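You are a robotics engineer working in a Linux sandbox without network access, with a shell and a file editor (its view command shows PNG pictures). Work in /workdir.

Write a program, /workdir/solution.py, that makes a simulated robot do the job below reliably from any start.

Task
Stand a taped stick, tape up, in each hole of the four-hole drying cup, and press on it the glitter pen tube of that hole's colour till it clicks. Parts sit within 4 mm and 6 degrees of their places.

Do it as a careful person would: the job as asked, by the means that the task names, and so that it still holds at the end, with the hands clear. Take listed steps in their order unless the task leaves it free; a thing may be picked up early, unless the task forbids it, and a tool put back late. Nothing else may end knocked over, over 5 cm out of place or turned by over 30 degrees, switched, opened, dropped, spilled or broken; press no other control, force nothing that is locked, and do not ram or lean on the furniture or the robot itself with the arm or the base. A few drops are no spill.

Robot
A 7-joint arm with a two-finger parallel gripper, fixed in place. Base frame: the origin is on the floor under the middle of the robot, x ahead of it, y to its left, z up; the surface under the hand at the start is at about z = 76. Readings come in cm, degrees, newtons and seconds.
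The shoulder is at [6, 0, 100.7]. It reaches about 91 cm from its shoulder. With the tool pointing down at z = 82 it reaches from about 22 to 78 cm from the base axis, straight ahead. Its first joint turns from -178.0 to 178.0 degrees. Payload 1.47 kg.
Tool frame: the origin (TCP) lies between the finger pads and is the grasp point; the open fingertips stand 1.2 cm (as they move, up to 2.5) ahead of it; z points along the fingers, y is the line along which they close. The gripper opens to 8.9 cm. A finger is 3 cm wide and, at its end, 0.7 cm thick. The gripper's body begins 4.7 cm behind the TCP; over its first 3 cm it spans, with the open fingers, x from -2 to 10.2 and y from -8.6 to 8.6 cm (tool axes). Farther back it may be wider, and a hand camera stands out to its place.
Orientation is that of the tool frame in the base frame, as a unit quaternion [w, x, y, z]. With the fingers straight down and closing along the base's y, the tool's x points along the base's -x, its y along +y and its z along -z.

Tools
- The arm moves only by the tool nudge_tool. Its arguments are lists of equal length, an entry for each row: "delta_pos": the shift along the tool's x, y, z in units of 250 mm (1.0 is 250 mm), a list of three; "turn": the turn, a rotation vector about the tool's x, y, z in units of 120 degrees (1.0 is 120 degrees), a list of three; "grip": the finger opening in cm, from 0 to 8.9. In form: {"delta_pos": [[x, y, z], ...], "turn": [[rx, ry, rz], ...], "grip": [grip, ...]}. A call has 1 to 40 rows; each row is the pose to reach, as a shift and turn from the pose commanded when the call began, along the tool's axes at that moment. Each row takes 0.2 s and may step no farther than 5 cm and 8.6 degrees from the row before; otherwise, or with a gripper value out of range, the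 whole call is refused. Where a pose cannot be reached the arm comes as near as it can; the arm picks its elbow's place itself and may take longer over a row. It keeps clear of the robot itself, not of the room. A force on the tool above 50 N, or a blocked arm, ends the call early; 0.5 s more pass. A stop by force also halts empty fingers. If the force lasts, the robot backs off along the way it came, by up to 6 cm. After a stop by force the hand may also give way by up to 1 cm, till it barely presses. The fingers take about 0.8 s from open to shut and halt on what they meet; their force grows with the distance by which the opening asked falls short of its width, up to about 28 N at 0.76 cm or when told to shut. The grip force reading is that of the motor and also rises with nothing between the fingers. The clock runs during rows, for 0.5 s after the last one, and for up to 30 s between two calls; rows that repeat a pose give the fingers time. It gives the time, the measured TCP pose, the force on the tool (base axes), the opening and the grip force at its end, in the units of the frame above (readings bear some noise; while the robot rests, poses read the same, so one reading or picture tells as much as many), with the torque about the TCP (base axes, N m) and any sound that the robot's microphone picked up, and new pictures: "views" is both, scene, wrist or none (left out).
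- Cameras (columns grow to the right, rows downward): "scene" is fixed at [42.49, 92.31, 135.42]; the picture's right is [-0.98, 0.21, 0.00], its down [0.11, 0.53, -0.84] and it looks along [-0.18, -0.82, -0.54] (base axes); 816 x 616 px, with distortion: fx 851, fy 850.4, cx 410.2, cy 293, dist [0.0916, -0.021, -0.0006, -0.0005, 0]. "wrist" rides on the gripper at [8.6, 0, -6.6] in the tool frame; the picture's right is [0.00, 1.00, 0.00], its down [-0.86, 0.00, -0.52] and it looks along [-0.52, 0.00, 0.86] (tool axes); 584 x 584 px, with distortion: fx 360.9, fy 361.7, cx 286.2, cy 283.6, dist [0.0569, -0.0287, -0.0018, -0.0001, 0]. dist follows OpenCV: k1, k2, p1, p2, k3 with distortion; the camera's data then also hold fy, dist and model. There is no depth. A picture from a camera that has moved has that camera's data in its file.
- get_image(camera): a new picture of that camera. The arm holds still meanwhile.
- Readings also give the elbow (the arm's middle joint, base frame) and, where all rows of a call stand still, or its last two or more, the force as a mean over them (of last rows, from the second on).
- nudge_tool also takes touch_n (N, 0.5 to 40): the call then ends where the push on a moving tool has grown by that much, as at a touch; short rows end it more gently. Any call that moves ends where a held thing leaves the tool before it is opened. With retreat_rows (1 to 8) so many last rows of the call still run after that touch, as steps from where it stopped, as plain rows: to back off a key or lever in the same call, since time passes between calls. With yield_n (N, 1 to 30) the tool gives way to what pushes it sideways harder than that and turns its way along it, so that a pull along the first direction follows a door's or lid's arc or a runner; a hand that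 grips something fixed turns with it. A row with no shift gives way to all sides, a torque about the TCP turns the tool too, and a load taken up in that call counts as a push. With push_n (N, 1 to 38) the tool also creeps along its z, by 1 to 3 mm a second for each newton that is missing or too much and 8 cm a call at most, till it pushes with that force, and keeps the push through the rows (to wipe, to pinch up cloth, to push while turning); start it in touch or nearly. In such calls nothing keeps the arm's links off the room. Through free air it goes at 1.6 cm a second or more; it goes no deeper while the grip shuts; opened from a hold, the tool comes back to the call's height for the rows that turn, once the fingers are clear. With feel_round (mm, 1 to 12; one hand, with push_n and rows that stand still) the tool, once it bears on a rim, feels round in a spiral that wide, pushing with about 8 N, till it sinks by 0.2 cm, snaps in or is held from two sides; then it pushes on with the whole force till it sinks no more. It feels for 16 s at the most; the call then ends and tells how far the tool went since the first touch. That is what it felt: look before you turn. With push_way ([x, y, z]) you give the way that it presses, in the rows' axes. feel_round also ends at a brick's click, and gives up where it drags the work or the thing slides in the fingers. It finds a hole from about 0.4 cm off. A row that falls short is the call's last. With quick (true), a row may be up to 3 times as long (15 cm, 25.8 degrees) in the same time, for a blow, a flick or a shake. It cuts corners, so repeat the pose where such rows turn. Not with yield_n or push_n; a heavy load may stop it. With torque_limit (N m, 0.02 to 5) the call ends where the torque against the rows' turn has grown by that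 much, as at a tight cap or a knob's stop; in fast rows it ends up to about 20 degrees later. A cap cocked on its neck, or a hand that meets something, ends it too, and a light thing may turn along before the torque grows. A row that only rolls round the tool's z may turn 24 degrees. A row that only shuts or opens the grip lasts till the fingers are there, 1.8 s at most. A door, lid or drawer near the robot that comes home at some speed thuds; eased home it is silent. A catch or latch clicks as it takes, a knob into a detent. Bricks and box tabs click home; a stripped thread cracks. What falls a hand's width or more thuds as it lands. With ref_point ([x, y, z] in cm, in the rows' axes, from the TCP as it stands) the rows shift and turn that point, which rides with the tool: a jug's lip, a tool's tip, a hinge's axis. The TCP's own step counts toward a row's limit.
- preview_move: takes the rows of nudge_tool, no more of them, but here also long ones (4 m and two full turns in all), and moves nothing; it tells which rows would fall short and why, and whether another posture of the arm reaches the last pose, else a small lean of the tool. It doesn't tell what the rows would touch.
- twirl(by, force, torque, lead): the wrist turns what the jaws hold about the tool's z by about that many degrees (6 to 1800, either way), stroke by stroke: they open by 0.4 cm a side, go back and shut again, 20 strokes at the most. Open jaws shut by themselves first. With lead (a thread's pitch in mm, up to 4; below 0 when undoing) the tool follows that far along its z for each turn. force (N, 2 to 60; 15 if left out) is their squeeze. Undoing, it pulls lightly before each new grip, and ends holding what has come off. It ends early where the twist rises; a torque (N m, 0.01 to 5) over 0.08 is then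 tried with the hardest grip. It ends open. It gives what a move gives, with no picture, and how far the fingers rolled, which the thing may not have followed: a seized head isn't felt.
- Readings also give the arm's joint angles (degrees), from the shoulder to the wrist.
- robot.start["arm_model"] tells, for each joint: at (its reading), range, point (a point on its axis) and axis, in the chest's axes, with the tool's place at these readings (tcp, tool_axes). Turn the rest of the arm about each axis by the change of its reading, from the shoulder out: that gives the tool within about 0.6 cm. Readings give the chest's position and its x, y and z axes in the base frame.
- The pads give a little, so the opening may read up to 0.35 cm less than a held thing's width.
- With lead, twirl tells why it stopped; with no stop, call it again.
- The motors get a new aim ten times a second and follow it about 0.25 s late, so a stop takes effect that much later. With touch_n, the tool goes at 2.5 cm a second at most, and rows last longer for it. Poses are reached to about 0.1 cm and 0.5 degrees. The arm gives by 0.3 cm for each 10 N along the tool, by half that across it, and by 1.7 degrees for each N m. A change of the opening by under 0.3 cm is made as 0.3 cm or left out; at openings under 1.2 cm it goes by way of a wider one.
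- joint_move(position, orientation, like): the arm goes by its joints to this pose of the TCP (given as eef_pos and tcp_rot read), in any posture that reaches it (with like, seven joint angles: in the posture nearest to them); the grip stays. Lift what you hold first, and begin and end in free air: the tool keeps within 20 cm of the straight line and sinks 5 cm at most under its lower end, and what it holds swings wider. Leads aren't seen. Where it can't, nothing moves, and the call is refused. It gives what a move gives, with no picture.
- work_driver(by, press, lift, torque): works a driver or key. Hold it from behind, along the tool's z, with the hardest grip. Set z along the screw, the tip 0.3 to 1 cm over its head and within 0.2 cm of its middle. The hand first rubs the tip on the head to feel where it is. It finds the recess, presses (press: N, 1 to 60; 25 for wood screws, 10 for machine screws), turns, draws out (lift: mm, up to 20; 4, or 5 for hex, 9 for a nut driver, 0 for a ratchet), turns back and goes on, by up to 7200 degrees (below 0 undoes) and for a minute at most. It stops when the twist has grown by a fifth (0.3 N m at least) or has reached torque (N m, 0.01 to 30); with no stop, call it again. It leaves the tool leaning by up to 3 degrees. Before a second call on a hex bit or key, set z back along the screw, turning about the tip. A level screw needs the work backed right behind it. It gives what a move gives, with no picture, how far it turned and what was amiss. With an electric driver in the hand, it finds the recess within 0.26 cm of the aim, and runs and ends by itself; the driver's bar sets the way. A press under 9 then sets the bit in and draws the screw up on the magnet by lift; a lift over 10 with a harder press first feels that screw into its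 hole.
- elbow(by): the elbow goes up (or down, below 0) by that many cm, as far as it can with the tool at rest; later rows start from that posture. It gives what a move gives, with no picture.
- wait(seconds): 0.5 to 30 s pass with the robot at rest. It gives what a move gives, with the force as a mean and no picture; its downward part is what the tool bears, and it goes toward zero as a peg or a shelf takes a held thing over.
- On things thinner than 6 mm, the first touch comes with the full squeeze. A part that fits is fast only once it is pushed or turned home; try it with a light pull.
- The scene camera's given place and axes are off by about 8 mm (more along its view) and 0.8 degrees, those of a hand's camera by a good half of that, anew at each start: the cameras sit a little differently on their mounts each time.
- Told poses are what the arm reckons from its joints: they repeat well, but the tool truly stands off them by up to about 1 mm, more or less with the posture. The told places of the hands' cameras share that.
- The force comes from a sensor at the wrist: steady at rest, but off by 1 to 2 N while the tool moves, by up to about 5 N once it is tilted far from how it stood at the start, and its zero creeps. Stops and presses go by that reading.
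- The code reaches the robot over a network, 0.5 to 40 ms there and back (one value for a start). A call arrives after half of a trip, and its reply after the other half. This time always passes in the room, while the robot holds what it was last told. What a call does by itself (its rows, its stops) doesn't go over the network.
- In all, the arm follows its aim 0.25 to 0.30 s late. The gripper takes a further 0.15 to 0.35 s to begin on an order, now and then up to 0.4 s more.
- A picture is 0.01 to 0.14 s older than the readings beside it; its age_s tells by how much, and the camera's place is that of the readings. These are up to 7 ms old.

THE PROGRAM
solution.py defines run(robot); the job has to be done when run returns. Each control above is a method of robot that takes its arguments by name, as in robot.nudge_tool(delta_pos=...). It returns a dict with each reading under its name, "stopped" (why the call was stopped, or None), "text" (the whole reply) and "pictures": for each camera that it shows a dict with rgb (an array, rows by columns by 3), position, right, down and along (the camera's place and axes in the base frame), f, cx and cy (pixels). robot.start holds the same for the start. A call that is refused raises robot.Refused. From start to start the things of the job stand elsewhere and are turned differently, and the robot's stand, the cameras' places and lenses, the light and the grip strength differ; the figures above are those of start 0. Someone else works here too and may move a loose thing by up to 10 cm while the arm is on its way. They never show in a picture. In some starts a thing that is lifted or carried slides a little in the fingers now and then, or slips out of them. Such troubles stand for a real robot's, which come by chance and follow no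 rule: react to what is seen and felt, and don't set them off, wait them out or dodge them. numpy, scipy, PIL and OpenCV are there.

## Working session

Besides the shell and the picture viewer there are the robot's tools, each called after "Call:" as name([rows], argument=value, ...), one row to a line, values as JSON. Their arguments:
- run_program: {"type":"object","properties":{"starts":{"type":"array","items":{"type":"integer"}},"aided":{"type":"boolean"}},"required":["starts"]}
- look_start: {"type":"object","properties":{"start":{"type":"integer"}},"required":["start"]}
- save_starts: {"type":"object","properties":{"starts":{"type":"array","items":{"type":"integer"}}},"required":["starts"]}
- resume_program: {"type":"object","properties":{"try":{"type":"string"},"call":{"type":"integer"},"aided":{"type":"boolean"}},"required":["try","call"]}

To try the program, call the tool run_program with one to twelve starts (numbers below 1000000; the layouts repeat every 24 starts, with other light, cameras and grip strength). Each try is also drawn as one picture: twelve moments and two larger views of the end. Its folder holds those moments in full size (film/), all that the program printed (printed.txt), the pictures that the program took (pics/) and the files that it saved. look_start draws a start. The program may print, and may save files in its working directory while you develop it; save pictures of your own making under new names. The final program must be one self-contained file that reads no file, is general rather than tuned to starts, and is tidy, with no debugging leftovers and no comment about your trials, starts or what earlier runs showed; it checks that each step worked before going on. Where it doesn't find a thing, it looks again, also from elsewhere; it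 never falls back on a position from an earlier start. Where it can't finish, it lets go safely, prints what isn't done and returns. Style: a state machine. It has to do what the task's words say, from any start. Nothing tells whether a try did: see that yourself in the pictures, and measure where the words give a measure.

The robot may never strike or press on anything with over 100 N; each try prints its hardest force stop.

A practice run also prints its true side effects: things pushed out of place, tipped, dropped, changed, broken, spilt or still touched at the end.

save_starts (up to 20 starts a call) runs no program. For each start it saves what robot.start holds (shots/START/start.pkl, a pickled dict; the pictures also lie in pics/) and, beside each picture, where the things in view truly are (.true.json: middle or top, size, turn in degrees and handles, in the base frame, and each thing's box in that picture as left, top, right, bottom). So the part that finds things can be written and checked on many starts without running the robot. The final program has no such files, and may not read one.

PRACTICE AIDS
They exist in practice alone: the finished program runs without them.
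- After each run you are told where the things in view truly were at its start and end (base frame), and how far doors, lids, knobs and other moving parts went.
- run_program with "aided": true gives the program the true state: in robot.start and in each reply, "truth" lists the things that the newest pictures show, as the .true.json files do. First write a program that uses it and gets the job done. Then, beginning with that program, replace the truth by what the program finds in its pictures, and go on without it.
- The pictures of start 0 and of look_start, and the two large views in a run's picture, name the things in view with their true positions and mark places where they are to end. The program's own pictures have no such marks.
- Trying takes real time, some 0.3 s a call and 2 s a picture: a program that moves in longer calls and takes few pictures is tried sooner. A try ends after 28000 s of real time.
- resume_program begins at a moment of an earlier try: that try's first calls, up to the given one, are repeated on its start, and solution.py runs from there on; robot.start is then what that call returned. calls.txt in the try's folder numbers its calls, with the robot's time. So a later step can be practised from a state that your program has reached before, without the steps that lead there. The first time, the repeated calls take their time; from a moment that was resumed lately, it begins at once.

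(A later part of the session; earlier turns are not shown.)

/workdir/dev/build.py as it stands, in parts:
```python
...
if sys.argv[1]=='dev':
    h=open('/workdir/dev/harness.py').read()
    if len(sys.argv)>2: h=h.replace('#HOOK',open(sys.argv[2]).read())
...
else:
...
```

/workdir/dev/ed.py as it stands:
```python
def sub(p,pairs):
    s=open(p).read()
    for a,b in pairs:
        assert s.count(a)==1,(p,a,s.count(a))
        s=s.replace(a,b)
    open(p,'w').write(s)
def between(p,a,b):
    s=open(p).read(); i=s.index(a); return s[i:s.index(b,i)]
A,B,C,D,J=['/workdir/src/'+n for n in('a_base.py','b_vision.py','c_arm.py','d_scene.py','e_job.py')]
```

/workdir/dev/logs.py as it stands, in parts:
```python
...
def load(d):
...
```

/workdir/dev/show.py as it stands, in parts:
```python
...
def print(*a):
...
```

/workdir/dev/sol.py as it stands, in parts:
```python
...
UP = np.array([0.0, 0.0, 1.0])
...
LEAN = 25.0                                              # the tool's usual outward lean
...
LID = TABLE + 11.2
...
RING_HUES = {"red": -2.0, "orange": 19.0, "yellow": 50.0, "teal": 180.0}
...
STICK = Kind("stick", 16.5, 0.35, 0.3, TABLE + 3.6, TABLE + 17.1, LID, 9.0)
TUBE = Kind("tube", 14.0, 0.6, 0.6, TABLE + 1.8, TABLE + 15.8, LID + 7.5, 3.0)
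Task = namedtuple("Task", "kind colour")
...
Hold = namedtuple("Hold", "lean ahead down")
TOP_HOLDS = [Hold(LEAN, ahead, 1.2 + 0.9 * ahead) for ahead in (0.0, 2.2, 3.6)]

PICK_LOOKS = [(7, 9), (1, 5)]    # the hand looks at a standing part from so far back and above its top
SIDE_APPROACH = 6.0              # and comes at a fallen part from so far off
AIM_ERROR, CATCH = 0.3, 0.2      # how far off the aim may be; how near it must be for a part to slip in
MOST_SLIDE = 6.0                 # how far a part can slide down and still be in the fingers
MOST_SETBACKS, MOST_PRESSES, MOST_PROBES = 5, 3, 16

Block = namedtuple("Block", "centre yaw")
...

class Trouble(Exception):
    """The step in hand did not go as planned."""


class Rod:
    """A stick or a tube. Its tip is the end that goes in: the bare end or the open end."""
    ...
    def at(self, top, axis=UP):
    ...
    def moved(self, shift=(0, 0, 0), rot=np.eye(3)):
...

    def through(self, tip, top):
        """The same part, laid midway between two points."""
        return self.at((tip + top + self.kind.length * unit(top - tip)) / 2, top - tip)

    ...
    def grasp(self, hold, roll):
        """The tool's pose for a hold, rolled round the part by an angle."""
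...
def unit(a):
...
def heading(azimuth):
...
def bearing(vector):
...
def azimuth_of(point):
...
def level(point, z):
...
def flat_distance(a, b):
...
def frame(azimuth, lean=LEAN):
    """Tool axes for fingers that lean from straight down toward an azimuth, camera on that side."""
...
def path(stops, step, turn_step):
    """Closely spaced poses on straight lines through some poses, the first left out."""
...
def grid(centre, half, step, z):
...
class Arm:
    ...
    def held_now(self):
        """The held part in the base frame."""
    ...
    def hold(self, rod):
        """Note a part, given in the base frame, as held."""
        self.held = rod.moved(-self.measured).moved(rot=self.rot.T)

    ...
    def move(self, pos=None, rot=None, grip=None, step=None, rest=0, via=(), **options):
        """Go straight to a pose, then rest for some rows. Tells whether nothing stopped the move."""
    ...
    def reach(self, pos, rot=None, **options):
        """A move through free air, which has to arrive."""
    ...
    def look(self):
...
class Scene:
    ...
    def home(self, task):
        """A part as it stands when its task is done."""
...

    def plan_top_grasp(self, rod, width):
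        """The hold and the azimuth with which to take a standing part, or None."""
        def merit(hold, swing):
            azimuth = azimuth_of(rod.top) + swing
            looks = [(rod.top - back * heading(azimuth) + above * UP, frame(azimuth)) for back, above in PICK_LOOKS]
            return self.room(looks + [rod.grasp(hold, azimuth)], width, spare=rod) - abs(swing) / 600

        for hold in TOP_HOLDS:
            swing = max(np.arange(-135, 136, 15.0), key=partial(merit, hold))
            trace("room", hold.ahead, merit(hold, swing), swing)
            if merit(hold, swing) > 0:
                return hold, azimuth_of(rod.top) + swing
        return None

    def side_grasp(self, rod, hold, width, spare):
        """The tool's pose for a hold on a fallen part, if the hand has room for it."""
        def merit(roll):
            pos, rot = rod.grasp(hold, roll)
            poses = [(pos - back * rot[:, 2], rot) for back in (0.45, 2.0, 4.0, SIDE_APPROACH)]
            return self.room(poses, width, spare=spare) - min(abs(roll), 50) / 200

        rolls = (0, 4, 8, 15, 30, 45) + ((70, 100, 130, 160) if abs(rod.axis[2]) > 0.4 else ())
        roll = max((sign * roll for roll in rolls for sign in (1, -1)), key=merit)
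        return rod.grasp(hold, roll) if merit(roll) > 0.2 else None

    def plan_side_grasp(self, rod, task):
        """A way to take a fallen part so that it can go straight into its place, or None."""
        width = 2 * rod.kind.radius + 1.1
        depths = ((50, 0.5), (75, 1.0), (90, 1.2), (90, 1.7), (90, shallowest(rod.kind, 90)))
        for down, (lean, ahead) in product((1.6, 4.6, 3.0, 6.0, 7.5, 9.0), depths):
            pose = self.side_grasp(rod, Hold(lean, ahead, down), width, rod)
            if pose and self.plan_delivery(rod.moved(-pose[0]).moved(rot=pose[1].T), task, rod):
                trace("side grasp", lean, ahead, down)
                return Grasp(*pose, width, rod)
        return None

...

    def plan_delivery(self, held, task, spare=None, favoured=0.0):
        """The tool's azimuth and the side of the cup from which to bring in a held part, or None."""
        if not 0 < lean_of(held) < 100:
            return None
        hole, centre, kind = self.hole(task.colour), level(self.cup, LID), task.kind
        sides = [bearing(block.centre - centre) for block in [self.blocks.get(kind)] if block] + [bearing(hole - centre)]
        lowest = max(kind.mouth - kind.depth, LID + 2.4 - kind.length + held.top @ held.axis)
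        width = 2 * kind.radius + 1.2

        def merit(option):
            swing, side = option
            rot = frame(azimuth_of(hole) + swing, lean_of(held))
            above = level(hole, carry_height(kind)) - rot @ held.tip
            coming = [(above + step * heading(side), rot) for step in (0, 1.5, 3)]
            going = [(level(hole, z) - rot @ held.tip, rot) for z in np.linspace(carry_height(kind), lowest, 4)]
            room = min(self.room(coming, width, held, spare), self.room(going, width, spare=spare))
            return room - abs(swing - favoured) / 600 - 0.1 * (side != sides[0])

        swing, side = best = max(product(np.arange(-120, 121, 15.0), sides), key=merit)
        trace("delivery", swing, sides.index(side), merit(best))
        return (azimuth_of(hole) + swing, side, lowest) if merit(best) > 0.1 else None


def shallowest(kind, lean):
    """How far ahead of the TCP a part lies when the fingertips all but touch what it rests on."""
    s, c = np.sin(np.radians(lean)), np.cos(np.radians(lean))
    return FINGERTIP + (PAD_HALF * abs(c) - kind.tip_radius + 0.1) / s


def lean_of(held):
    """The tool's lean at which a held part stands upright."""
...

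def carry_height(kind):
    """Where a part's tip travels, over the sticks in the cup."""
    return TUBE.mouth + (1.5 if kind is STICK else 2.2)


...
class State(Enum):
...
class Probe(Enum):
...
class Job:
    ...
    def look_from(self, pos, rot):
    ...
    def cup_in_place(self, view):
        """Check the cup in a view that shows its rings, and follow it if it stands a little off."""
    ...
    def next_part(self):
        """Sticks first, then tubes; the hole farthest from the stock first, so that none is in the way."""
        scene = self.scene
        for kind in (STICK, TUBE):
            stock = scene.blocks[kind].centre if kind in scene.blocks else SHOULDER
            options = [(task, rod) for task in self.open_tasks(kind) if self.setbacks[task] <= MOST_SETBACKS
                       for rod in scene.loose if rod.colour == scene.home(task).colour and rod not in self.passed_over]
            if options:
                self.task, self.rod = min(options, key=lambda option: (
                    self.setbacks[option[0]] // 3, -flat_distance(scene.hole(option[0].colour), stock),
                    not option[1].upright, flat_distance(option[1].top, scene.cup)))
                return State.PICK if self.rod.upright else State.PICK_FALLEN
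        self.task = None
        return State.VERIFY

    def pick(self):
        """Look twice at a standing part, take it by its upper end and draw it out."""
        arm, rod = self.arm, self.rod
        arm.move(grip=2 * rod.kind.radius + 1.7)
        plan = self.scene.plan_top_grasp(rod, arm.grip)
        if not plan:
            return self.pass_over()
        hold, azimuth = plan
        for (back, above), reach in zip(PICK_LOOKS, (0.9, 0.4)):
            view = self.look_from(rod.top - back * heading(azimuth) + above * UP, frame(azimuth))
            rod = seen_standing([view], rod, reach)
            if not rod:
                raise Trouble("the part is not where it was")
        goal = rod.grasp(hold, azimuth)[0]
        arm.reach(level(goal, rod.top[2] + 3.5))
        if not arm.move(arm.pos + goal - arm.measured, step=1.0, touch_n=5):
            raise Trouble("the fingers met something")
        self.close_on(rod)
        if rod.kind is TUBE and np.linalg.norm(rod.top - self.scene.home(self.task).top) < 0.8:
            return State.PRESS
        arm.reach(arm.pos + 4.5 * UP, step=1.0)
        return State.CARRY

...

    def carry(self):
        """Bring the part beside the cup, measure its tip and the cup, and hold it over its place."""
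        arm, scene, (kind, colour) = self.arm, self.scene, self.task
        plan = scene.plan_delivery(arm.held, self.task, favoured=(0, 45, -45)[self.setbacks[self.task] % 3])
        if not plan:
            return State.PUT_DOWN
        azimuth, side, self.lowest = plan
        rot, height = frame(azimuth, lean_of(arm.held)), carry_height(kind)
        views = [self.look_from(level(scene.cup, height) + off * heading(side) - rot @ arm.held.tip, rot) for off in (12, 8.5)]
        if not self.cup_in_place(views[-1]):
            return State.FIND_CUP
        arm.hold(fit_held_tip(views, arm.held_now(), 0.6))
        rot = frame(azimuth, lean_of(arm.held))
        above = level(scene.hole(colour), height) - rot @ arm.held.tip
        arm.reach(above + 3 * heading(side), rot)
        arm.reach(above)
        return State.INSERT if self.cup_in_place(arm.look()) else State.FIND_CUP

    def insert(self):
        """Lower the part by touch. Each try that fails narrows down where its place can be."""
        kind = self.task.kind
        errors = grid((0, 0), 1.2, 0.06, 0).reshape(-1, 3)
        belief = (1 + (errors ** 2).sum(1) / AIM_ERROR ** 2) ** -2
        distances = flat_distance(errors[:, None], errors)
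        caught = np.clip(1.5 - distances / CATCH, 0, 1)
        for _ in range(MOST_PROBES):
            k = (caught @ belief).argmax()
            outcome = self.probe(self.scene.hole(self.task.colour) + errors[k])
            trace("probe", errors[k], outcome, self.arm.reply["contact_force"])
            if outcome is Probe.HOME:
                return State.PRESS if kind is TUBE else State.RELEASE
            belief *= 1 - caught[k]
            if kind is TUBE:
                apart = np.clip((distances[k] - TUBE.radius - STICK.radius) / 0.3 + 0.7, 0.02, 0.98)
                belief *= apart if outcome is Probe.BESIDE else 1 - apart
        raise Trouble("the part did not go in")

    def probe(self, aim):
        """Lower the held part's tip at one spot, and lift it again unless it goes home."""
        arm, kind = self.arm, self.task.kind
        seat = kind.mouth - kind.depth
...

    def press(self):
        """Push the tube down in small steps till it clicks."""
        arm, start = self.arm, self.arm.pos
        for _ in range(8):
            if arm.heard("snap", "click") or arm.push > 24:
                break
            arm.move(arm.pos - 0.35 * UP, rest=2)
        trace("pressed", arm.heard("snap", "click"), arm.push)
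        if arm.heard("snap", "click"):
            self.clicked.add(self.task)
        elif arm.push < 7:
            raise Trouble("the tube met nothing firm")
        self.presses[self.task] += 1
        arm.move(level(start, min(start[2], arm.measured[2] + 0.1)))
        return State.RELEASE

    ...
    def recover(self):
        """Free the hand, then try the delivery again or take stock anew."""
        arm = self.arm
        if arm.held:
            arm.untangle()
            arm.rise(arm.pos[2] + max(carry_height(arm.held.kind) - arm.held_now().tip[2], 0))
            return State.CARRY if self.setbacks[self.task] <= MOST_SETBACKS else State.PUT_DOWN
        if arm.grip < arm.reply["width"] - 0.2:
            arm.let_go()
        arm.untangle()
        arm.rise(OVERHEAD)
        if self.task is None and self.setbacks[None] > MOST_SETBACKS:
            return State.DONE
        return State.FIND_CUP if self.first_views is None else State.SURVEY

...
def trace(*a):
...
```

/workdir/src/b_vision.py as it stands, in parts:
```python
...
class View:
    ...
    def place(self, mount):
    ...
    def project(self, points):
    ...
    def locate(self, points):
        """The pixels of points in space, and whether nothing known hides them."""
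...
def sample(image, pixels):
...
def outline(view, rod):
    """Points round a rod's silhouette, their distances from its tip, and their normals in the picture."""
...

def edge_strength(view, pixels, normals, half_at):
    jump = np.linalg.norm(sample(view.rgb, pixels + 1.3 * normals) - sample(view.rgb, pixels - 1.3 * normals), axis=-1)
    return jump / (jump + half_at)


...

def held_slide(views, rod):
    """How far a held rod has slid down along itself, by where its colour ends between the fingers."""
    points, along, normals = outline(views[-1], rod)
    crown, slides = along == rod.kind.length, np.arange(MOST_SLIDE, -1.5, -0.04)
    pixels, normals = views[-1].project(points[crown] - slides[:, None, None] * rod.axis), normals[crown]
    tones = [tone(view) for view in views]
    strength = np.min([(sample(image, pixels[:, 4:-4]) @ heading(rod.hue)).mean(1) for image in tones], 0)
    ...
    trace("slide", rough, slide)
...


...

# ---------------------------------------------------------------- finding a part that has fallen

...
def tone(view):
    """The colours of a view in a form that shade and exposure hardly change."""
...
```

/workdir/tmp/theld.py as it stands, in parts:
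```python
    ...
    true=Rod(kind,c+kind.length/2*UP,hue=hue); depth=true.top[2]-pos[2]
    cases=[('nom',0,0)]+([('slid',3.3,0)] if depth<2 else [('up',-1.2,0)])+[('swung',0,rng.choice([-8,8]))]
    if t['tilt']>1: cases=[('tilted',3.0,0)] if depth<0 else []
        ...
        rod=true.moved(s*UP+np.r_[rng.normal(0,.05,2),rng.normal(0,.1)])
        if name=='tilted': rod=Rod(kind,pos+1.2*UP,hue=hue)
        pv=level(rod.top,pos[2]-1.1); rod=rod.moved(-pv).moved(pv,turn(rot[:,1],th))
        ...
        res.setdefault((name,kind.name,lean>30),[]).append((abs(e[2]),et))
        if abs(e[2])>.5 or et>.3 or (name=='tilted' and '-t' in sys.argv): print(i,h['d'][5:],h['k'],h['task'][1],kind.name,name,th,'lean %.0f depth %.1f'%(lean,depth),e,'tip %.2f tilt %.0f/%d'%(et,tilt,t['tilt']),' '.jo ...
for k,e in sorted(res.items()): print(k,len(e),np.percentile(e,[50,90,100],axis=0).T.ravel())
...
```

```bash
cd /workdir && cat > tmp/e3.py <<'E'
import sys; sys.path.insert(0,'/workdir/dev')
from ed import *
sub(B,[(between(B,'def held_slide','# ---------------------------------------------------------------- finding a part that has fallen'),
'''def find_held_tip(views, rod, pivot, sideways):
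    """A point in line of sight with a held rod's tip: there the views share an edge with a plain ground beyond."""
    last = views[-1]
    points, along, normals = outline(last, rod)
    used = along < 3.0
    normals, end = normals[used], along[used] == 0
    shifts = np.array(list(product(np.arange(-3.5, 3.5, 0.04), np.arange(-0.6, 0.61, 0.03))))
    shifts = shifts @ np.array([np.cross(sideways, rod.axis), sideways])
    pixels = last.project(points[used] + shifts[:, None] * (1 - along[used, None] / np.linalg.norm(pivot - rod.tip)))
    arc, outward = pixels[:, end], normals[end]
    arc_edge = np.min([edge_strength(view, arc, outward, 10) for view in views], 0).mean(1)
    flank_edge = np.min([edge_strength(view, pixels[:, ~end], normals[~end], 20) for view in views], 0).mean(1)
    clutter = np.min([np.max([contrast(view, arc + 2 * outward, arc + far * outward, 10) for far in (5, 9)], 0).mean(1)
                      for view in views], 0)
    score = arc_edge + 0.4 * flank_edge - clutter
    k = (score - np.minimum(0.2 * (shifts ** 2).sum(1), 0.08 + 0.03 * np.linalg.norm(shifts, axis=1))).argmax()
    trace("tip", shifts[k] @ np.array([np.cross(sideways, rod.axis), sideways]).T, score[k])
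    return rod.tip + shifts[k] * (score[k] > 0.3 and last.locate(rod.tip + shifts[k])[1])


def fit_held(views, rod, pos, rot):
    """A held rod as it now sits in the fingers, from views that differ only in their background.

    A tip that shows out of place has either slid down, and then the top has left its place too,
    or swung about the pinch.
    """
    camera, spare = views[-1].pos, (rod.top - pos - 1.2 * rot[:, 2]) @ rod.axis
    pivot = rod.top - spare * rod.axis
    tip = find_held_tip(views, rod, pivot, rot[:, 1])
    slide, stretch = np.linalg.lstsq(np.c_[rod.axis, tip - camera], rod.tip - camera, rcond=None)[0]
    top_shows = min((sample(tone(view), view.project(rod.points()[-2:])) @ heading(rod.hue)).mean() for view in views) > 0.24
    trace("slide", slide, top_shows)
    if 1.6 < slide < spare + 2.2 and not top_shows:
        tip = camera + stretch * (tip - camera)
    return rod.at(tip + rod.kind.length * unit(pivot - tip), pivot - tip)


'''),
('''def edge_strength(view, pixels, normals, half_at):
    jump = np.linalg.norm(sample(view.rgb, pixels + 1.3 * normals) - sample(view.rgb, pixels - 1.3 * normals), axis=-1)
    return jump / (jump + half_at)
''','''def contrast(view, pixels, others, half_at):
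    jump = np.linalg.norm(sample(view.rgb, pixels) - sample(view.rgb, others), axis=-1)
    return jump / (jump + half_at)


def edge_strength(view, pixels, normals, half_at):
    return contrast(view, pixels + 1.3 * normals, pixels - 1.3 * normals, half_at)
''')])
sub(A,[('''MOST_SLIDE = 6.0                 # how far a part can slide down and still be in the fingers
''',''),
('''TOP_HOLDS = [Hold(LEAN, ahead, 1.2 + 0.9 * ahead) for ahead in (0.0, 2.2, 3.6)]
''','''
# Holds on a standing part, the surest first, each with the room that the hand has to have for it.
TOP_HOLDS = {Hold(LEAN, 0.0, 3.0): 0.3, Hold(LEAN, 0.0, 2.1): 0.3, Hold(LEAN, 0.0, 1.2): 0.15,
             Hold(LEAN, 2.2, 3.2): 0.15, Hold(LEAN, 3.6, 4.4): 0.15}
'''),
('MOST_SETBACKS, MOST_PRESSES, MOST_PROBES = 5, 3, 16','MOST_SETBACKS, MOST_PRESSES = 5, 3')])
sub(D,[(between(D,'    def plan_top_grasp','    def side_grasp'),
'''    def plan_top_grasp(self, rod, task, width):
        """The hold and the azimuth with which to take a standing part to its place, or None."""
        def room(hold, azimuth):
            looks = [(rod.top - back * heading(azimuth) + above * UP, frame(azimuth)) for back, above in PICK_LOOKS]
            return self.room(looks + [rod.grasp(hold, azimuth)], width, spare=rod)

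        out = azimuth_of(rod.top)
        for hold, least in TOP_HOLDS.items():
            azimuth = out + max(np.arange(-135, 136, 15.0), key=lambda swing: room(hold, out + swing) - abs(swing) / 600)
            trace("room", hold.down, room(hold, azimuth), azimuth - out)
            if room(hold, azimuth) > least and self.plan_delivery(rod.seen_from(*rod.grasp(hold, azimuth)), task, rod, least):
                return hold, azimuth
        return None

'''),
('self.plan_delivery(rod.moved(-pose[0]).moved(rot=pose[1].T), task, rod)','self.plan_delivery(rod.seen_from(*pose), task, rod)'),
(between(D,'    def plan_delivery','def shallowest'),
'''    def plan_delivery(self, held, task, spare=None, least=0.1, favoured=0.0):
        """How to bring a held part to its place with some room, or None."""
        if not 0 < lean_of(held) < 100:
            return None
        hole, centre, kind = self.hole(task.colour), level(self.cup, LID), task.kind
        sides = [bearing(block.centre - centre) for block in [self.blocks.get(kind)] if block] + [bearing(hole - centre)]
        lowest = max(kind.mouth - kind.depth, LID + 2.4 - kind.length + held.top @ held.axis)
        width = 2 * kind.radius + 1.2

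        def room(swing, side, height):
            rot = frame(azimuth_of(hole) + swing, lean_of(held))
            coming = [(level(hole, height) + step * heading(side) - rot @ held.tip, rot) for step in (0, 1.5, 3)]
            going = [(level(hole, z) - rot @ held.tip, rot) for z in np.linspace(height, lowest, 4)]
            return min(self.room(coming, width, held, spare), self.room(going, width, spare=spare))

        for height in np.linspace(safe_height(held), TUBE.mouth + 1.7, 3):
            swing, side = max(product(np.arange(-120, 121, 15.0), sides), key=lambda way: (
                room(*way, height) - abs(way[0] - favoured) / 600 - 0.1 * (way[1] != sides[0])))
            trace("delivery", swing, sides.index(side), height - TUBE.mouth, room(swing, side, height))
            if room(swing, side, height) > least:
                return Delivery(azimuth_of(hole) + swing, side, height, lowest)
        return None


'''),
(between(D,'def carry_height','TUBE.mouth + (1.5')+'TUBE.mouth + (1.5 if kind is STICK else 2.2)',
'''def safe_height(held):
    """Where a held part's tip stays over the sticks in the cup, even if the part slides down in the fingers."""
    return TUBE.mouth + np.clip(held.top @ held.axis + 3.0, 2.2, 5.5)''')])
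sub(A,[('''    def through(self''','''    def seen_from(self, pos, rot):
        """The same part in the frame of the tool."""
        return self.moved(-pos).moved(rot=rot.T)

    def through(self'''),
('''

class Trouble''','''
# The tool's azimuth, the side of the cup that it comes from, and the tip's height on the way and at its lowest.
Delivery = namedtuple("Delivery", "azimuth side height lowest")


class Trouble''')])
sub(C,[('rod.moved(-self.measured).moved(rot=self.rot.T)','rod.seen_from(self.measured, self.rot)')])
sub(J,[('plan_top_grasp(rod, arm.grip)','plan_top_grasp(rod, self.task, arm.grip)'),
(between(J,'    def carry(self)','    def press(self)'),
'''    def carry(self):
        """Bring the part beside the cup, measure it and the cup, and hold it over its place."""
        arm, scene = self.arm, self.scene
        for _ in range(2):
            plan = scene.plan_delivery(arm.held, self.task, favoured=(0, 45, -45)[self.setbacks[self.task] % 3])
            if not plan:
                return State.PUT_DOWN
            rot, side = frame(plan.azimuth, lean_of(arm.held)), heading(plan.side)
            views = [self.look_from(level(scene.cup, plan.height) + off * side - rot @ arm.held.tip, rot) for off in (12, 8.5)]
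            if not self.cup_in_place(views[-1]):
                return State.FIND_CUP
            expected = arm.held.tip
            arm.hold(fit_held(views, arm.held_now(), arm.measured, arm.rot))
            if np.linalg.norm(arm.held.tip - expected) < 1.0:
                break
            print("The part has shifted in the fingers.")
        self.lowest, rot = plan.lowest, frame(plan.azimuth, lean_of(arm.held))
        above = level(scene.hole(self.task.colour), plan.height) - rot @ arm.held.tip
        arm.reach(above + 3 * side, rot)
        arm.reach(above)
        return State.INSERT if self.cup_in_place(arm.look()) else State.FIND_CUP

    def insert(self):
        """Lower the part by touch. Each try that fails narrows down where its place can be."""
        kind = self.task.kind
        errors = grid((0, 0), 1.2, 0.06, 0).reshape(-1, 3)
        belief = (1 + (errors ** 2).sum(1) / AIM_ERROR ** 2) ** -2
        distances = flat_distance(errors[:, None], errors)
        caught = np.clip(1.5 - distances / CATCH, 0, 1)
        for _ in range(min(1 + 6 * self.setbacks[self.task], 16)):
            k = (caught @ belief).argmax()
            outcome = self.probe(self.scene.hole(self.task.colour) + errors[k])
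            trace("probe", errors[k], outcome, self.arm.reply["contact_force"])
            if outcome is Probe.HOME:
                return State.PRESS if kind is TUBE else State.RELEASE
            belief *= 1 - caught[k]
            if kind is TUBE:
                apart = np.clip((distances[k] - TUBE.radius - STICK.radius) / 0.3 + 0.7, 0.02, 0.98)
                belief *= apart if outcome is Probe.BESIDE else 1 - apart
        raise Trouble("the part did not go in")

    def probe(self, aim):
        """Lower the held part's tip at one spot, and lift it again unless it goes home."""
        arm, kind = self.arm, self.task.kind
        seat = kind.mouth - kind.depth

        def lower(z, step, force):
            drop = arm.held_now().tip[2] - z
            return drop < 0.2 or arm.move(arm.pos - drop * UP, step=step, touch_n=force)

        arm.move(arm.pos + level(aim - arm.held_now().tip, 0))
        free = (lower(kind.mouth + 1.2, 0.5, 4) and lower(kind.mouth - 1.0, 0.25, 4)
                and lower(self.lowest if self.lowest > seat else seat - 1.3, 0.5, 5))
        short = arm.held_now().tip[2] - kind.mouth
        trace("inserted", not free, short + kind.depth, arm.reply["contact_force"])
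        if short > 1.0:
            arm.hold(arm.held_now().moved(-short * UP))
            raise Trouble("the part has slid down in the fingers")
        if short > -kind.depth / 2 and not free:
            arm.move(level(arm.pos, arm.pos[2] + 0.6 + max(-short, 0)))
            return Probe.RIM
        if not free or self.lowest > seat:
            return Probe.HOME
        arm.move(arm.pos + (1.5 - short) * UP, step=1.0)
        return Probe.BESIDE

'''),
('max(carry_height(arm.held.kind) - arm.held_now().tip[2], 0)','max(safe_height(arm.held) - arm.held_now().tip[2], 0)')])
E
python tmp/e3.py; python dev/build.py none; sed -i "s/' '.join(str(np.round(x,2)) for a in tr\[:2\] for x in a\[1:\])/' '.join(str(np.round(x,2)) for a in tr[:2] for x in a[1:])/; s/\[('slid',3.3,0)\] if depth<2 else \[('up',-1.2,0)\]/[('slid',3.3,0)] if depth<2 else []/; s/rod=Rod(kind,pos+1.2\*UP,hue=hue)/rod=Rod(kind,pos+1.2*UP,hue=hue)/" tmp/theld.py; python tmp/theld.py -t | cut -c1-170 | tail -60
```

```text
Traceback (most recent call last):
numpy._core._exceptions._UFuncOutputCastingError: Cannot cast ufunc 'multiply' output from dtype('float64') to dtype('bool') with casting rule 'same_kind'

During handling of the above exception, another exception occurred:

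Traceback (most recent call last):
  File "/workdir/tmp/theld.py", line 19, in <module>
    if abs(e[2])>.5 or et>.3 or (name=='tilted' and '-t' in sys.argv): print(i,h['d'][5:],h['k'],h['task'][1],kind.name,name,th,'lean %.0f depth %.1f'%(lean,depth),e,'tip %.2f tilt %.0f/%d'%(et,tilt,t['tilt']),' '.join(str(np.round(x,2)) for a in tr[:2] for x in a[1:]))
                                                                                                                                                                                                                  ~~~~~~~~^^^^^^^^^^^^^^^^^^^^^^^^^^^^^^^^^^^^^^^^^^^^^^^^^^^
  File "/workdir/tmp/theld.py", line 19, in <genexpr>
    if abs(e[2])>.5 or et>.3 or (name=='tilted' and '-t' in sys.argv): print(i,h['d'][5:],h['k'],h['task'][1],kind.name,name,th,'lean %.0f depth %.1f'%(lean,depth),e,'tip %.2f tilt %.0f/%d'%(et,tilt,t['tilt']),' '.join(str(np.round(x,2)) for a in tr[:2] for x in a[1:]))
                                                                                                                                                                                                                               ~~~~~~~~^^^^^
numpy._core._exceptions._UFuncOutputCastingError: Cannot cast ufunc 'multiply' output from dtype('float64') to dtype('bool') with casting rule 'same_kind'
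```

```bash
cd /workdir && sed -i "s/np.round(x,2)/np.round(x*1.0,2)/" tmp/theld.py; python tmp/theld.py -t | cut -c1-170 | tail -60
```

```text
40 016_start14 577 yellow tube slid 0 lean 25 depth 1.4 [0.08 0.02 0.98] tip 0.07 tilt 0/0 [-0.5   0.06] 0.51 2.17 0.0
44 016_start15 130 orange stick slid 0 lean 25 depth 1.3 [-0.04 -0.05 -0.51] tip 0.07 tilt 0/0 [-0.78  0.03] 0.97 3.71 0.0
45 016_start15 186 orange tube slid 0 lean 25 depth 1.3 [0.01 0.08 0.87] tip 0.08 tilt 0/0 [-0.58  0.  ] 0.54 2.32 0.0
47 016_start15 304 red tube slid 0 lean 25 depth 1.2 [-0.01  0.01  0.61] tip 0.03 tilt 0/0 [-0.66  0.06] 0.58 2.65 0.0
50 016_start9 101 orange stick slid 0 lean 25 depth 1.2 [0.07 0.08 0.79] tip 0.13 tilt 0/0 [-0.5  -0.09] 0.61 2.64 0.0
50 016_start9 101 orange stick swung -8 lean 25 depth 1.2 [-0.59 -0.6   0.11] tip 1.99 tilt 8/0 [0.06 0.36] 0.47 0.0 0.0
51 016_start9 128 red stick slid 0 lean 25 depth 1.3 [0.03 0.02 0.66] tip 0.06 tilt 0/0 [-0.5  -0.06] 0.69 2.61 0.0
52 016_start9 185 red tube slid 0 lean 25 depth 1.3 [-0.05  0.06  0.92] tip 0.07 tilt 0/0 [-0.54  0.03] 0.38 2.49 0.0
53 016_start9 244 yellow tube slid 0 lean 25 depth 1.1 [0.03 0.07 3.43] tip 0.62 tilt 5/0 [-0.66  0.03] 0.61 3.1 1.0
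54 016_start9 443 teal tube slid 0 lean 90 depth 1.5 [ 0.07 -0.09  3.31] tip 0.29 tilt 2/1 [ 0.26 -0.09] 0.36 0.53 0.0
61 017_start38 461 red tube slid 0 lean 25 depth 1.2 [-0.01  0.05  1.01] tip 0.09 tilt 0/0 [-0.54 -0.06] 0.32 2.3 0.0
64 017_start4 74 red stick slid 0 lean 25 depth 1.3 [-0.02  0.01 -0.76] tip 0.05 tilt 0/1 [-0.74 -0.06] 0.62 4.07 0.0
67 017_start4 158 orange tube slid 0 lean 25 depth 1.0 [0.02 0.04 0.92] tip 0.04 tilt 0/0 [-0.5  0. ] 0.44 2.4 0.0
68 017_start4 190 red tube slid 0 lean 25 depth 1.2 [-0.   -0.05  0.68] tip 0.08 tilt 0/0 [-0.5   0.03] 0.37 2.38 0.0
69 017_start4 223 teal tube slid 0 lean 25 depth 1.2 [ 0.03 -0.02  0.55] tip 0.02 tilt 0/0 [-0.54 -0.06] 0.34 2.58 0.0
70 017_start4 256 yellow tube slid 0 lean 25 depth 1.2 [0.02 0.03 1.21] tip 0.03 tilt 0/0 [-0.46  0.  ] 0.32 2.18 0.0
73 017_start40 129 orange stick tilted 0 lean 23 depth -2.0 [0.11 0.65 3.16] tip 0.00 tilt 3/5 [ 0.7  -0.42] 0.94 -2.58 0.0
74 017_start40 186 orange stick tilted 0 lean 26 depth -2.0 [ 0.52 -0.13  3.18] tip 0.00 tilt 3/5 [ 0.66 -0.45] 0.55 -2.66 0.0
75 017_start40 242 orange stick tilted 0 lean 28 depth -1.9 [0.27 0.36 3.05] tip 0.00 tilt 4/6 [0.94 0.09] 0.94 -3.76 0.0
76 017_start40 298 orange stick tilted 0 lean 28 depth -2.0 [0.05 0.55 3.07] tip 0.00 tilt 8/10 [2.06 0.03] 0.85 -6.91 0.0
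77 017_start40 354 orange stick tilted 0 lean 28 depth -2.1 [ 0.73 -0.07  3.24] tip 0.00 tilt 8/11 [ 1.98 -0.15] 0.55 -6.76 0.0
87 017_start62 161 orange tube slid 0 lean 25 depth 1.2 [ 0.1  -0.    0.92] tip 0.08 tilt 0/0 [-0.54 -0.03] 0.51 2.38 0.0
88 017_start62 195 teal tube slid 0 lean 25 depth 1.2 [-0.02 -0.05  0.65] tip 0.05 tilt 0/0 [-0.62  0.  ] 0.33 2.71 0.0
89 017_start62 228 red tube slid 0 lean 25 depth 1.1 [ 0.07 -0.01  0.9 ] tip 0.07 tilt 0/0 [-0.54  0.03] 0.51 2.37 0.0
90 017_start62 261 yellow tube slid 0 lean 25 depth 1.2 [0.03 0.03 0.62] tip 0.07 tilt 0/0 [-0.58  0.09] 0.46 2.58 0.0
93 017_start63 101 teal stick slid 0 lean 25 depth 1.3 [-0.01 -0.08 -0.87] tip 0.16 tilt 1/0 [-0.78  0.12] 0.87 4.08 0.0
95 017_start63 156 orange tube slid 0 lean 25 depth 1.2 [-0.03  0.01  0.84] tip 0.02 tilt 0/0 [-0.54  0.03] 0.46 2.45 0.0
96 017_start63 188 teal tube slid 0 lean 25 depth 1.2 [0.05 0.   1.09] tip 0.04 tilt 0/0 [-0.5  -0.06] 0.42 2.25 0.0
103 017_start64 156 teal tube slid 0 lean 25 depth 1.3 [0.03 0.03 1.3 ] tip 0.05 tilt 0/0 [-0.46 -0.03] 0.37 1.91 0.0
107 017_start65 47 yellow stick slid 0 lean 25 depth 1.2 [-0.   -0.01  0.51] tip 0.11 tilt 1/0 [-0.58  0.15] 0.57 2.7 0.0
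108 017_start65 77 red stick slid 0 lean 25 depth 1.2 [-0.08  0.01 -0.84] tip 0.07 tilt 0/0 [-0.86  0.  ] 0.63 4.17 0.0
111 017_start65 161 orange tube slid 0 lean 25 depth 1.2 [ 0.   -0.04  0.69] tip 0.10 tilt 1/0 [-0.62  0.09] 0.55 2.47 0.0
118 017_start66 129 yellow stick slid 0 lean 25 depth 1.2 [-0.11 -0.08 -0.73] tip 0.12 tilt 0/0 [-0.82  0.18] 0.75 4.11 0.0
120 017_start66 190 teal tube slid 0 lean 25 depth 1.2 [ 0.06 -0.05  1.11] tip 0.05 tilt 0/0 [-0.54  0.  ] 0.39 2.21 0.0
121 017_start66 223 red tube slid 0 lean 25 depth -1.7 [0.04 0.01 0.83] tip 0.05 tilt 0/0 [-0.54 -0.03] 0.55 2.57 0.0
122 017_start66 296 red tube tilted 0 lean 27 depth -1.7 [ 0.52 -1.32  2.89] tip 0.00 tilt 0/13 [ 0.06 -0.3 ] 0.25 0.0 0.0
123 017_start66 370 red tube tilted 0 lean 26 depth -1.8 [-0.04 -0.17  2.77] tip 0.00 tilt 15/13 [-2.98 -0.6 ] 0.76 25.2 0.0
124 017_start66 444 red tube tilted 0 lean 28 depth -1.9 [-0.04 -0.12  2.99] tip 0.00 tilt 11/9 [-2.26  0.03] 0.61 20.86 0.0
125 017_start66 518 red tube tilted 0 lean 28 depth -1.9 [ 0.09 -0.2   2.86] tip 0.00 tilt 14/12 [-2.94 -0.18] 0.6 35.19 0.0
126 017_start66 592 red tube tilted 0 lean 27 depth -2.1 [-0.06 -0.01  3.14] tip 0.00 tilt 13/11 [-2.78  0.12] 0.65 31.17 0.0
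130 017_start67 105 orange stick slid 0 lean 25 depth 1.2 [0.07 0.03 0.78] tip 0.10 tilt 0/0 [-0.5   0.06] 0.76 2.48 0.0
132 017_start67 161 red tube slid 0 lean 25 depth 1.2 [-0.02  0.03  0.85] tip 0.06 tilt 0/0 [-0.58 -0.06] 0.53 2.54 0.0
136 017_start68 46 orange stick slid 0 lean 25 depth 1.2 [-0.05 -0.   -0.51] tip 0.04 tilt 0/0 [-0.78  0.09] 0.82 3.94 0.0
137 017_start68 74 red stick slid 0 lean 25 depth 1.2 [-0.08 -0.01 -0.53] tip 0.11 tilt 0/0 [-0.74 -0.03] 0.78 3.78 0.0
138 017_start68 101 teal stick slid 0 lean 25 depth 1.3 [-0.05  0.   -0.81] tip 0.14 tilt 1/0 [-0.78 -0.15] 0.66 4.03 0.0
141 017_start68 190 teal tube slid 0 lean 25 depth 1.2 [0.11 0.1  1.06] tip 0.19 tilt 1/0 [-0.5  -0.12] 0.51 2.16 0.0
142 017_start68 223 red tube slid 0 lean 25 depth 1.3 [-0.04  0.05  0.57] tip 0.07 tilt 0/0 [-0.58  0.03] 0.43 2.61 0.0
153 018_start4 74 red stick tilted 0 lean 25 depth -0.5 [-0.31 -0.01 -0.23] tip 0.00 tilt 0/2 [-0.34  0.03] 0.69 1.97 0.0
('nom', 'stick', np.False_) 85 [0.07 0.18 0.27 0.1  0.18 0.24]
('nom', 'tube', np.False_) 60 [0.07 0.22 0.3  0.06 0.14 1.66]
('nom', 'tube', np.True_) 8 [0.05 0.1  0.11 0.11 0.24 0.42]
('slid', 'stick', np.False_) 72 [0.28 0.76 1.33 0.06 0.11 0.16]
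('slid', 'tube', np.False_) 50 [0.63 1.22 3.43 0.07 0.13 2.1 ]
('slid', 'tube', np.True_) 8 [0.87 3.26 3.31 0.08 0.15 0.29]
('swung', 'stick', np.False_) 85 [0.14 0.29 0.44 0.09 0.14 1.99]
('swung', 'tube', np.False_) 60 [0.09 0.18 0.31 0.08 0.14 1.71]
('swung', 'tube', np.True_) 8 [0.14 0.23 0.29 0.1  0.24 0.47]
('tilted', 'stick', np.False_) 6 [3.12 3.21 3.24 0.   0.   0.  ]
('tilted', 'tube', np.False_) 5 [2.89 3.08 3.14 0.   0.   0.  ]
0.07648277282714844
```

```bash
cd /workdir && cat > tmp/e4.py <<'E'
import sys; sys.path.insert(0,'/workdir/dev')
from ed import *
sub(B,[(between(B,'    camera, spare = views[-1].pos','# ---------------------------------------------------------------- finding a part that has fallen'),
'''    camera, spare = views[-1].pos, (rod.top - pos - 1.2 * rot[:, 2]) @ rod.axis
    pivot, slid = rod.top - spare * rod.axis, False
    top_shows = min((sample(tone(view), view.project(rod.points()[-2:])) @ heading(rod.hue)).mean() for view in views) > 0.24
    for _ in range(2):
        tip = find_held_tip(views, rod, pivot, rot[:, 1])
        slide, stretch = np.linalg.lstsq(np.c_[rod.axis, tip - camera], rod.tip - camera, rcond=None)[0]
        slid = abs(slide) < 1.6 if slid else 1.6 < slide < spare + 2.2 and not top_shows
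        trace("slide", slide, top_shows)
        if slid:
            tip = camera + stretch * (tip - camera)
        rod = rod.at(tip + rod.kind.length * unit(pivot - tip), pivot - tip)
    return rod


''')])
E
python tmp/e4.py; python dev/build.py none; sed -i 's/if abs(e\[2\])>.5 or/if abs(e[2])>1.0 or/' tmp/theld.py;  python tmp/theld.py | grep -v " tilted" | cut -c1-170 | tail -40; python tmp/tipz.py 16 50 53 18
```

```text
0 015_start11 47 yellow stick slid 0 lean 25 depth 1.2 [ 0.01 -0.02 -1.05] tip 0.09 tilt 0/0 [-0.82  0.15] 1.0 3.99 0.0
1 015_start11 75 teal stick slid 0 lean 25 depth 1.2 [-0.02 -0.05 -1.64] tip 0.05 tilt 0/0 [-0.9  0. ] 0.99 4.56 0.0
11 015_start12 253 yellow tube slid 0 lean 25 depth 1.2 [-0.08  0.11  3.23] tip 0.55 tilt 4/0 [-0.5   0.21] 0.46 2.28 1.0
16 015_start13 185 yellow tube nom 0 lean 25 depth 1.2 [ 0.06  0.69 -0.22] tip 1.68 tilt 8/0 [-1.66  0.12] 0.52 10.15 0.0
16 015_start13 185 yellow tube slid 0 lean 25 depth 1.2 [0.05 0.42 2.98] tip 2.16 tilt 14/0 [-2.1   0.09] 0.51 12.36 0.0
16 015_start13 185 yellow tube swung 8 lean 25 depth 1.2 [-0.    0.71  0.02] tip 1.73 tilt 8/0 [-0.06  0.21] 0.53 0.23 0.0
18 015_start13 493 teal tube slid 0 lean 25 depth 1.3 [-0.01 -0.07  3.4 ] tip 0.07 tilt 0/0 [0.34 0.03] 0.22 -0.0 0.0
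18 015_start13 493 teal tube swung -8 lean 25 depth 1.3 [-0.33 -0.62  0.02] tip 1.67 tilt 8/0 [0.42 0.27] 0.26 0.0 0.0
28 016_start12 73 teal stick slid 0 lean 25 depth 1.2 [-0.03 -0.09 -1.42] tip 0.12 tilt 0/0 [-0.74  0.09] 1.01 3.99 0.0
32 016_start12 573 yellow tube slid 0 lean 90 depth 1.5 [-0.05 -0.07  3.2 ] tip 0.12 tilt 0/1 [ 0.02 -0.03] 0.37 0.04 0.0
37 016_start14 239 orange tube slid 0 lean 90 depth 1.6 [0.03 0.02 3.24] tip 0.04 tilt 0/1 [0.1  0.03] 0.26 -0.0 0.0
38 016_start14 313 teal tube nom 0 lean 90 depth 1.5 [-0.01  0.18  0.  ] tip 0.44 tilt 2/0 [-0.42 -0.15] 0.41 -1.02 1.0
38 016_start14 313 teal tube slid 0 lean 90 depth 1.5 [-0.04  0.02  1.05] tip 0.10 tilt 0/0 [ 0.82 -0.03] 0.43 1.96 0.0
38 016_start14 313 teal tube swung -8 lean 90 depth 1.5 [ 0.01  0.29 -0.14] tip 0.49 tilt 2/0 [-2.06 -0.15] 0.38 -3.51 0.0
42 016_start15 74 red stick slid 0 lean 25 depth 1.2 [-0.02 -0.05 -1.03] tip 0.07 tilt 0/0 [-0.78  0.  ] 0.93 3.73 0.0
50 016_start9 101 orange stick swung -8 lean 25 depth 1.2 [-0.59 -0.6   0.11] tip 1.99 tilt 8/0 [0.06 0.36] 0.47 0.0 0.0
53 016_start9 244 yellow tube slid 0 lean 25 depth 1.1 [0.03 0.07 3.43] tip 0.64 tilt 5/0 [-0.66  0.03] 0.61 3.1 1.0
54 016_start9 443 teal tube slid 0 lean 90 depth 1.5 [ 0.07 -0.2   3.3 ] tip 0.75 tilt 5/1 [ 0.26 -0.09] 0.36 0.53 0.0
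64 017_start4 74 red stick slid 0 lean 25 depth 1.3 [-0.01 -0.01 -1.09] tip 0.02 tilt 0/1 [-0.74 -0.06] 0.62 4.07 0.0
93 017_start63 101 teal stick slid 0 lean 25 depth 1.3 [-0.01 -0.09 -1.42] tip 0.17 tilt 1/0 [-0.78  0.12] 0.87 4.08 0.0
103 017_start64 156 teal tube slid 0 lean 25 depth 1.3 [0.04 0.02 1.05] tip 0.04 tilt 0/0 [-0.46 -0.03] 0.37 1.91 0.0
108 017_start65 77 red stick slid 0 lean 25 depth 1.2 [-0.07 -0.   -1.33] tip 0.07 tilt 0/0 [-0.86  0.  ] 0.63 4.17 0.0
118 017_start66 129 yellow stick slid 0 lean 25 depth 1.2 [-0.1  -0.09 -1.25] tip 0.13 tilt 1/0 [-0.82  0.18] 0.75 4.11 0.0
138 017_start68 101 teal stick slid 0 lean 25 depth 1.3 [-0.04 -0.02 -1.13] tip 0.08 tilt 1/0 [-0.78 -0.15] 0.66 4.03 0.0
('nom', 'stick', np.False_) 85 [0.07 0.18 0.27 0.1  0.18 0.26]
('nom', 'tube', np.False_) 60 [0.07 0.22 0.3  0.06 0.14 1.68]
('nom', 'tube', np.True_) 8 [0.05 0.1  0.11 0.12 0.26 0.44]
('slid', 'stick', np.False_) 72 [0.42 1.05 1.64 0.06 0.12 0.17]
('slid', 'tube', np.False_) 50 [0.34 0.82 3.43 0.07 0.18 2.16]
('slid', 'tube', np.True_) 8 [0.68 3.26 3.3  0.09 0.31 0.75]
('swung', 'stick', np.False_) 85 [0.14 0.29 0.44 0.08 0.15 1.99]
('swung', 'tube', np.False_) 60 [0.09 0.18 0.31 0.07 0.14 1.73]
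('swung', 'tube', np.True_) 8 [0.14 0.23 0.29 0.1  0.26 0.49]
('tilted', 'stick', np.False_) 6 [3.12 3.21 3.24 0.   0.   0.  ]
('tilted', 'tube', np.False_) 5 [2.89 3.08 3.14 0.   0.   0.  ]
0.14446306228637695
```

View /workdir/tmp/a.png

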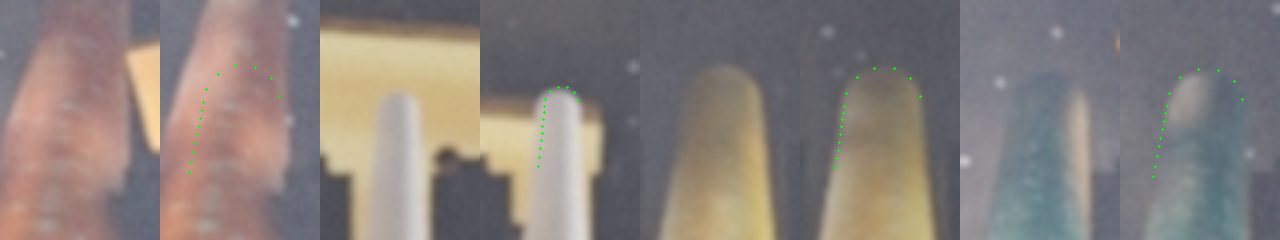

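```bash
cd /workdir && python - <<'E'
import sys; sys.path.insert(0,'/workdir/dev')
from ed import *
sub(J,[('        if not free or self.lowest > seat:\n','        if not free or self.lowest > seat or kind is STICK:\n')])
E
python dev/build.py none; ls shots/0 shots/0/pics; cat > tmp/mcorder.py <<'E'
import sys,json,glob,time; sys.path.insert(0,'/workdir/dev')
import sol; from sol import *
from collections import Counter
rng=np.random.default_rng(0); bias=float(sys.argv[1]); C=Counter(); t0=time.time()
for n in range(24):
    T=[]
    for f in glob.glob(f'shots/{n}/**/*.true.json',recursive=True):
        j=json.load(open(f)); j=j if isinstance(j,list) else [v for v in j.values() if isinstance(v,list)][0]
        for t in j:
            if not any(u['name']==t['name'] and np.allclose(u['centre'],t['centre'],atol=.3) for u in T): T.append(t)
    g=lambda name:[t for t in T if t['name']==name]
    sc=Scene(); cup=g('four-hole drying cup')[0]; sc.cup=np.array([*cup['centre'][:2],cup['yaw']+45]); sc.hole_number=dict(zip(RING_HUES,rng.permutation(4)))
    st,tu=g('taped stick'),g('glitter pen tube')
    if len(st)<4 or len(tu)<4: print('skip',n); continue
    for kind,P in ((STICK,st),(TUBE,tu)):
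        sc.blocks[kind]=Block(level(np.mean([p['centre'] for p in P],0),kind.block_top),P[0]['yaw'])
        sc.loose+=[Rod(kind,level(p['centre'],kind.stock_top),colour=c if kind is TUBE else None) for p,c in zip(P,RING_HUES)]
    for kind in (STICK,TUBE):
        stock=sc.blocks[kind].centre; centre=level(sc.cup,0); way=unit(level(centre-stock,0))+bias*heading(azimuth_of(centre))
        for colour in sorted(RING_HUES,key=lambda c:-sc.hole(c)@way):
            task=Task(kind,colour); rod=min([r for r in sc.loose if r.colour==sc.home(task).colour],key=lambda r:flat_distance(r.top,sc.cup))
            p=sc.plan_top_grasp(rod,task,2*kind.radius+1.7)
            sc.loose.remove(rod)
            if p:
                d=sc.plan_delivery(rod.seen_from(*rod.grasp(*p)),task)
                C[kind.name,p[0].ahead,p[0].down,round(d.height-TUBE.mouth,1)]+=1
            else: C[kind.name,9,9,9]+=1
            sc.placed.add(task)
print(bias,time.time()-t0,[(k[0],k[1],k[2],float(k[3]),v) for k,v in sorted(C.items())])
E
(python tmp/mcorder.py 0 & python tmp/mcorder.py 1; wait); (python tmp/mcorder.py 0.5 & python tmp/mcorder.py 2; wait)
```

```text
shots/0:
pics
start.pkl

shots/0/pics:
000_scene.json
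000_scene.png
000_scene.true.json
000_wrist.json
000_wrist.png
000_wrist.true.json
1.0 95.86365556716919 [('stick', 0.0, 3.0, 3.6, 1), ('stick', 0.0, 3.0, 5.5, 95), ('tube', 0.0, 1.2, 4.2, 2), ('tube', 0.0, 2.1, 5.1, 21), ('tube', 0.0, 3.0, 1.7, 1), ('tube', 0.0, 3.0, 3.6, 1), ('tube', 0.0, 3.0, 5.5, 71)]
0.0 118.46743297576904 [('stick', 0.0, 2.1, 5.1, 14), ('stick', 0.0, 3.0, 1.7, 1), ('stick', 0.0, 3.0, 3.6, 2), ('stick', 0.0, 3.0, 5.5, 79), ('tube', 0.0, 1.2, 4.2, 8), ('tube', 0.0, 2.1, 5.1, 31), ('tube', 0.0, 3.0, 1.7, 3), ('tube', 0.0, 3.0, 3.6, 2), ('tube', 0.0, 3.0, 5.5, 52)]
2.0 94.33688855171204 [('stick', 0.0, 3.0, 5.5, 96), ('tube', 0.0, 1.2, 4.2, 1), ('tube', 0.0, 2.1, 5.1, 20), ('tube', 0.0, 3.0, 5.5, 75)]
0.5 101.0676748752594 [('stick', 0.0, 2.1, 5.1, 4), ('stick', 0.0, 3.0, 3.6, 3), ('stick', 0.0, 3.0, 5.5, 89), ('tube', 0.0, 1.2, 4.2, 2), ('tube', 0.0, 2.1, 5.1, 22), ('tube', 0.0, 3.0, 1.7, 2), ('tube', 0.0, 3.0, 3.6, 2), ('tube', 0.0, 3.0, 5.5, 68)]
```

```bash
cd /workdir && python - <<'E'
import sys; sys.path.insert(0,'/workdir/dev')
from ed import *
sub(D,[('''            coming = [(level(hole, height) + step * heading(side) - rot @ held.tip, rot) for step in (0, 1.5, 3)]
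''','''            stops = [(level(spot, height) + off * heading(side) - rot @ held.tip, rot)
                     for spot, off in ((centre, CUP_LOOKS[-1]), (hole, LAST_LEG), (hole, 0))]
            coming = path(stops, 1.6, 5.0)
''')])
sub(A,[('''SIDE_APPROACH =''','''CUP_LOOKS = (12.0, 8.5)          # a held part is looked at so far from the cup's middle
LAST_LEG = 3.0                   # and comes over its place in a straight line this long
SIDE_APPROACH ='''),("# and comes at a fallen part from so far off","# the hand comes at a fallen part from so far off")])
sub(J,[('for off in (12, 8.5)]','for off in CUP_LOOKS]'),('above + 3 * side','above + LAST_LEG * side'),
('''the hole farthest from the stock first, so that none is in the way."""
        scene = self.scene
''','''the holes away from the robot and the stock first, so that none is in the way."""
        scene, centre = self.scene, level(self.scene.cup, 0)
'''),
('''            options = [(task, rod)''','''            away = heading(bearing(centre - stock)) + 2 * heading(azimuth_of(centre))
            options = [(task, rod)'''),
('-flat_distance(scene.hole(option[0].colour), stock)','-scene.hole(option[0].colour) @ away')])
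E
python dev/build.py dev; (python tmp/mcorder.py 2 & python tmp/mcorder.py 1.3; wait)
```

```text
2.0 117.39133191108704 [('stick', 0.0, 3.0, 5.5, 96), ('tube', 0.0, 1.2, 4.2, 1), ('tube', 0.0, 2.1, 5.1, 20), ('tube', 0.0, 3.0, 5.5, 75)]
1.3 120.27272343635559 [('stick', 0.0, 3.0, 5.5, 96), ('tube', 0.0, 1.2, 4.2, 2), ('tube', 0.0, 2.1, 5.1, 21), ('tube', 0.0, 3.0, 3.6, 1), ('tube', 0.0, 3.0, 5.5, 72)]
```

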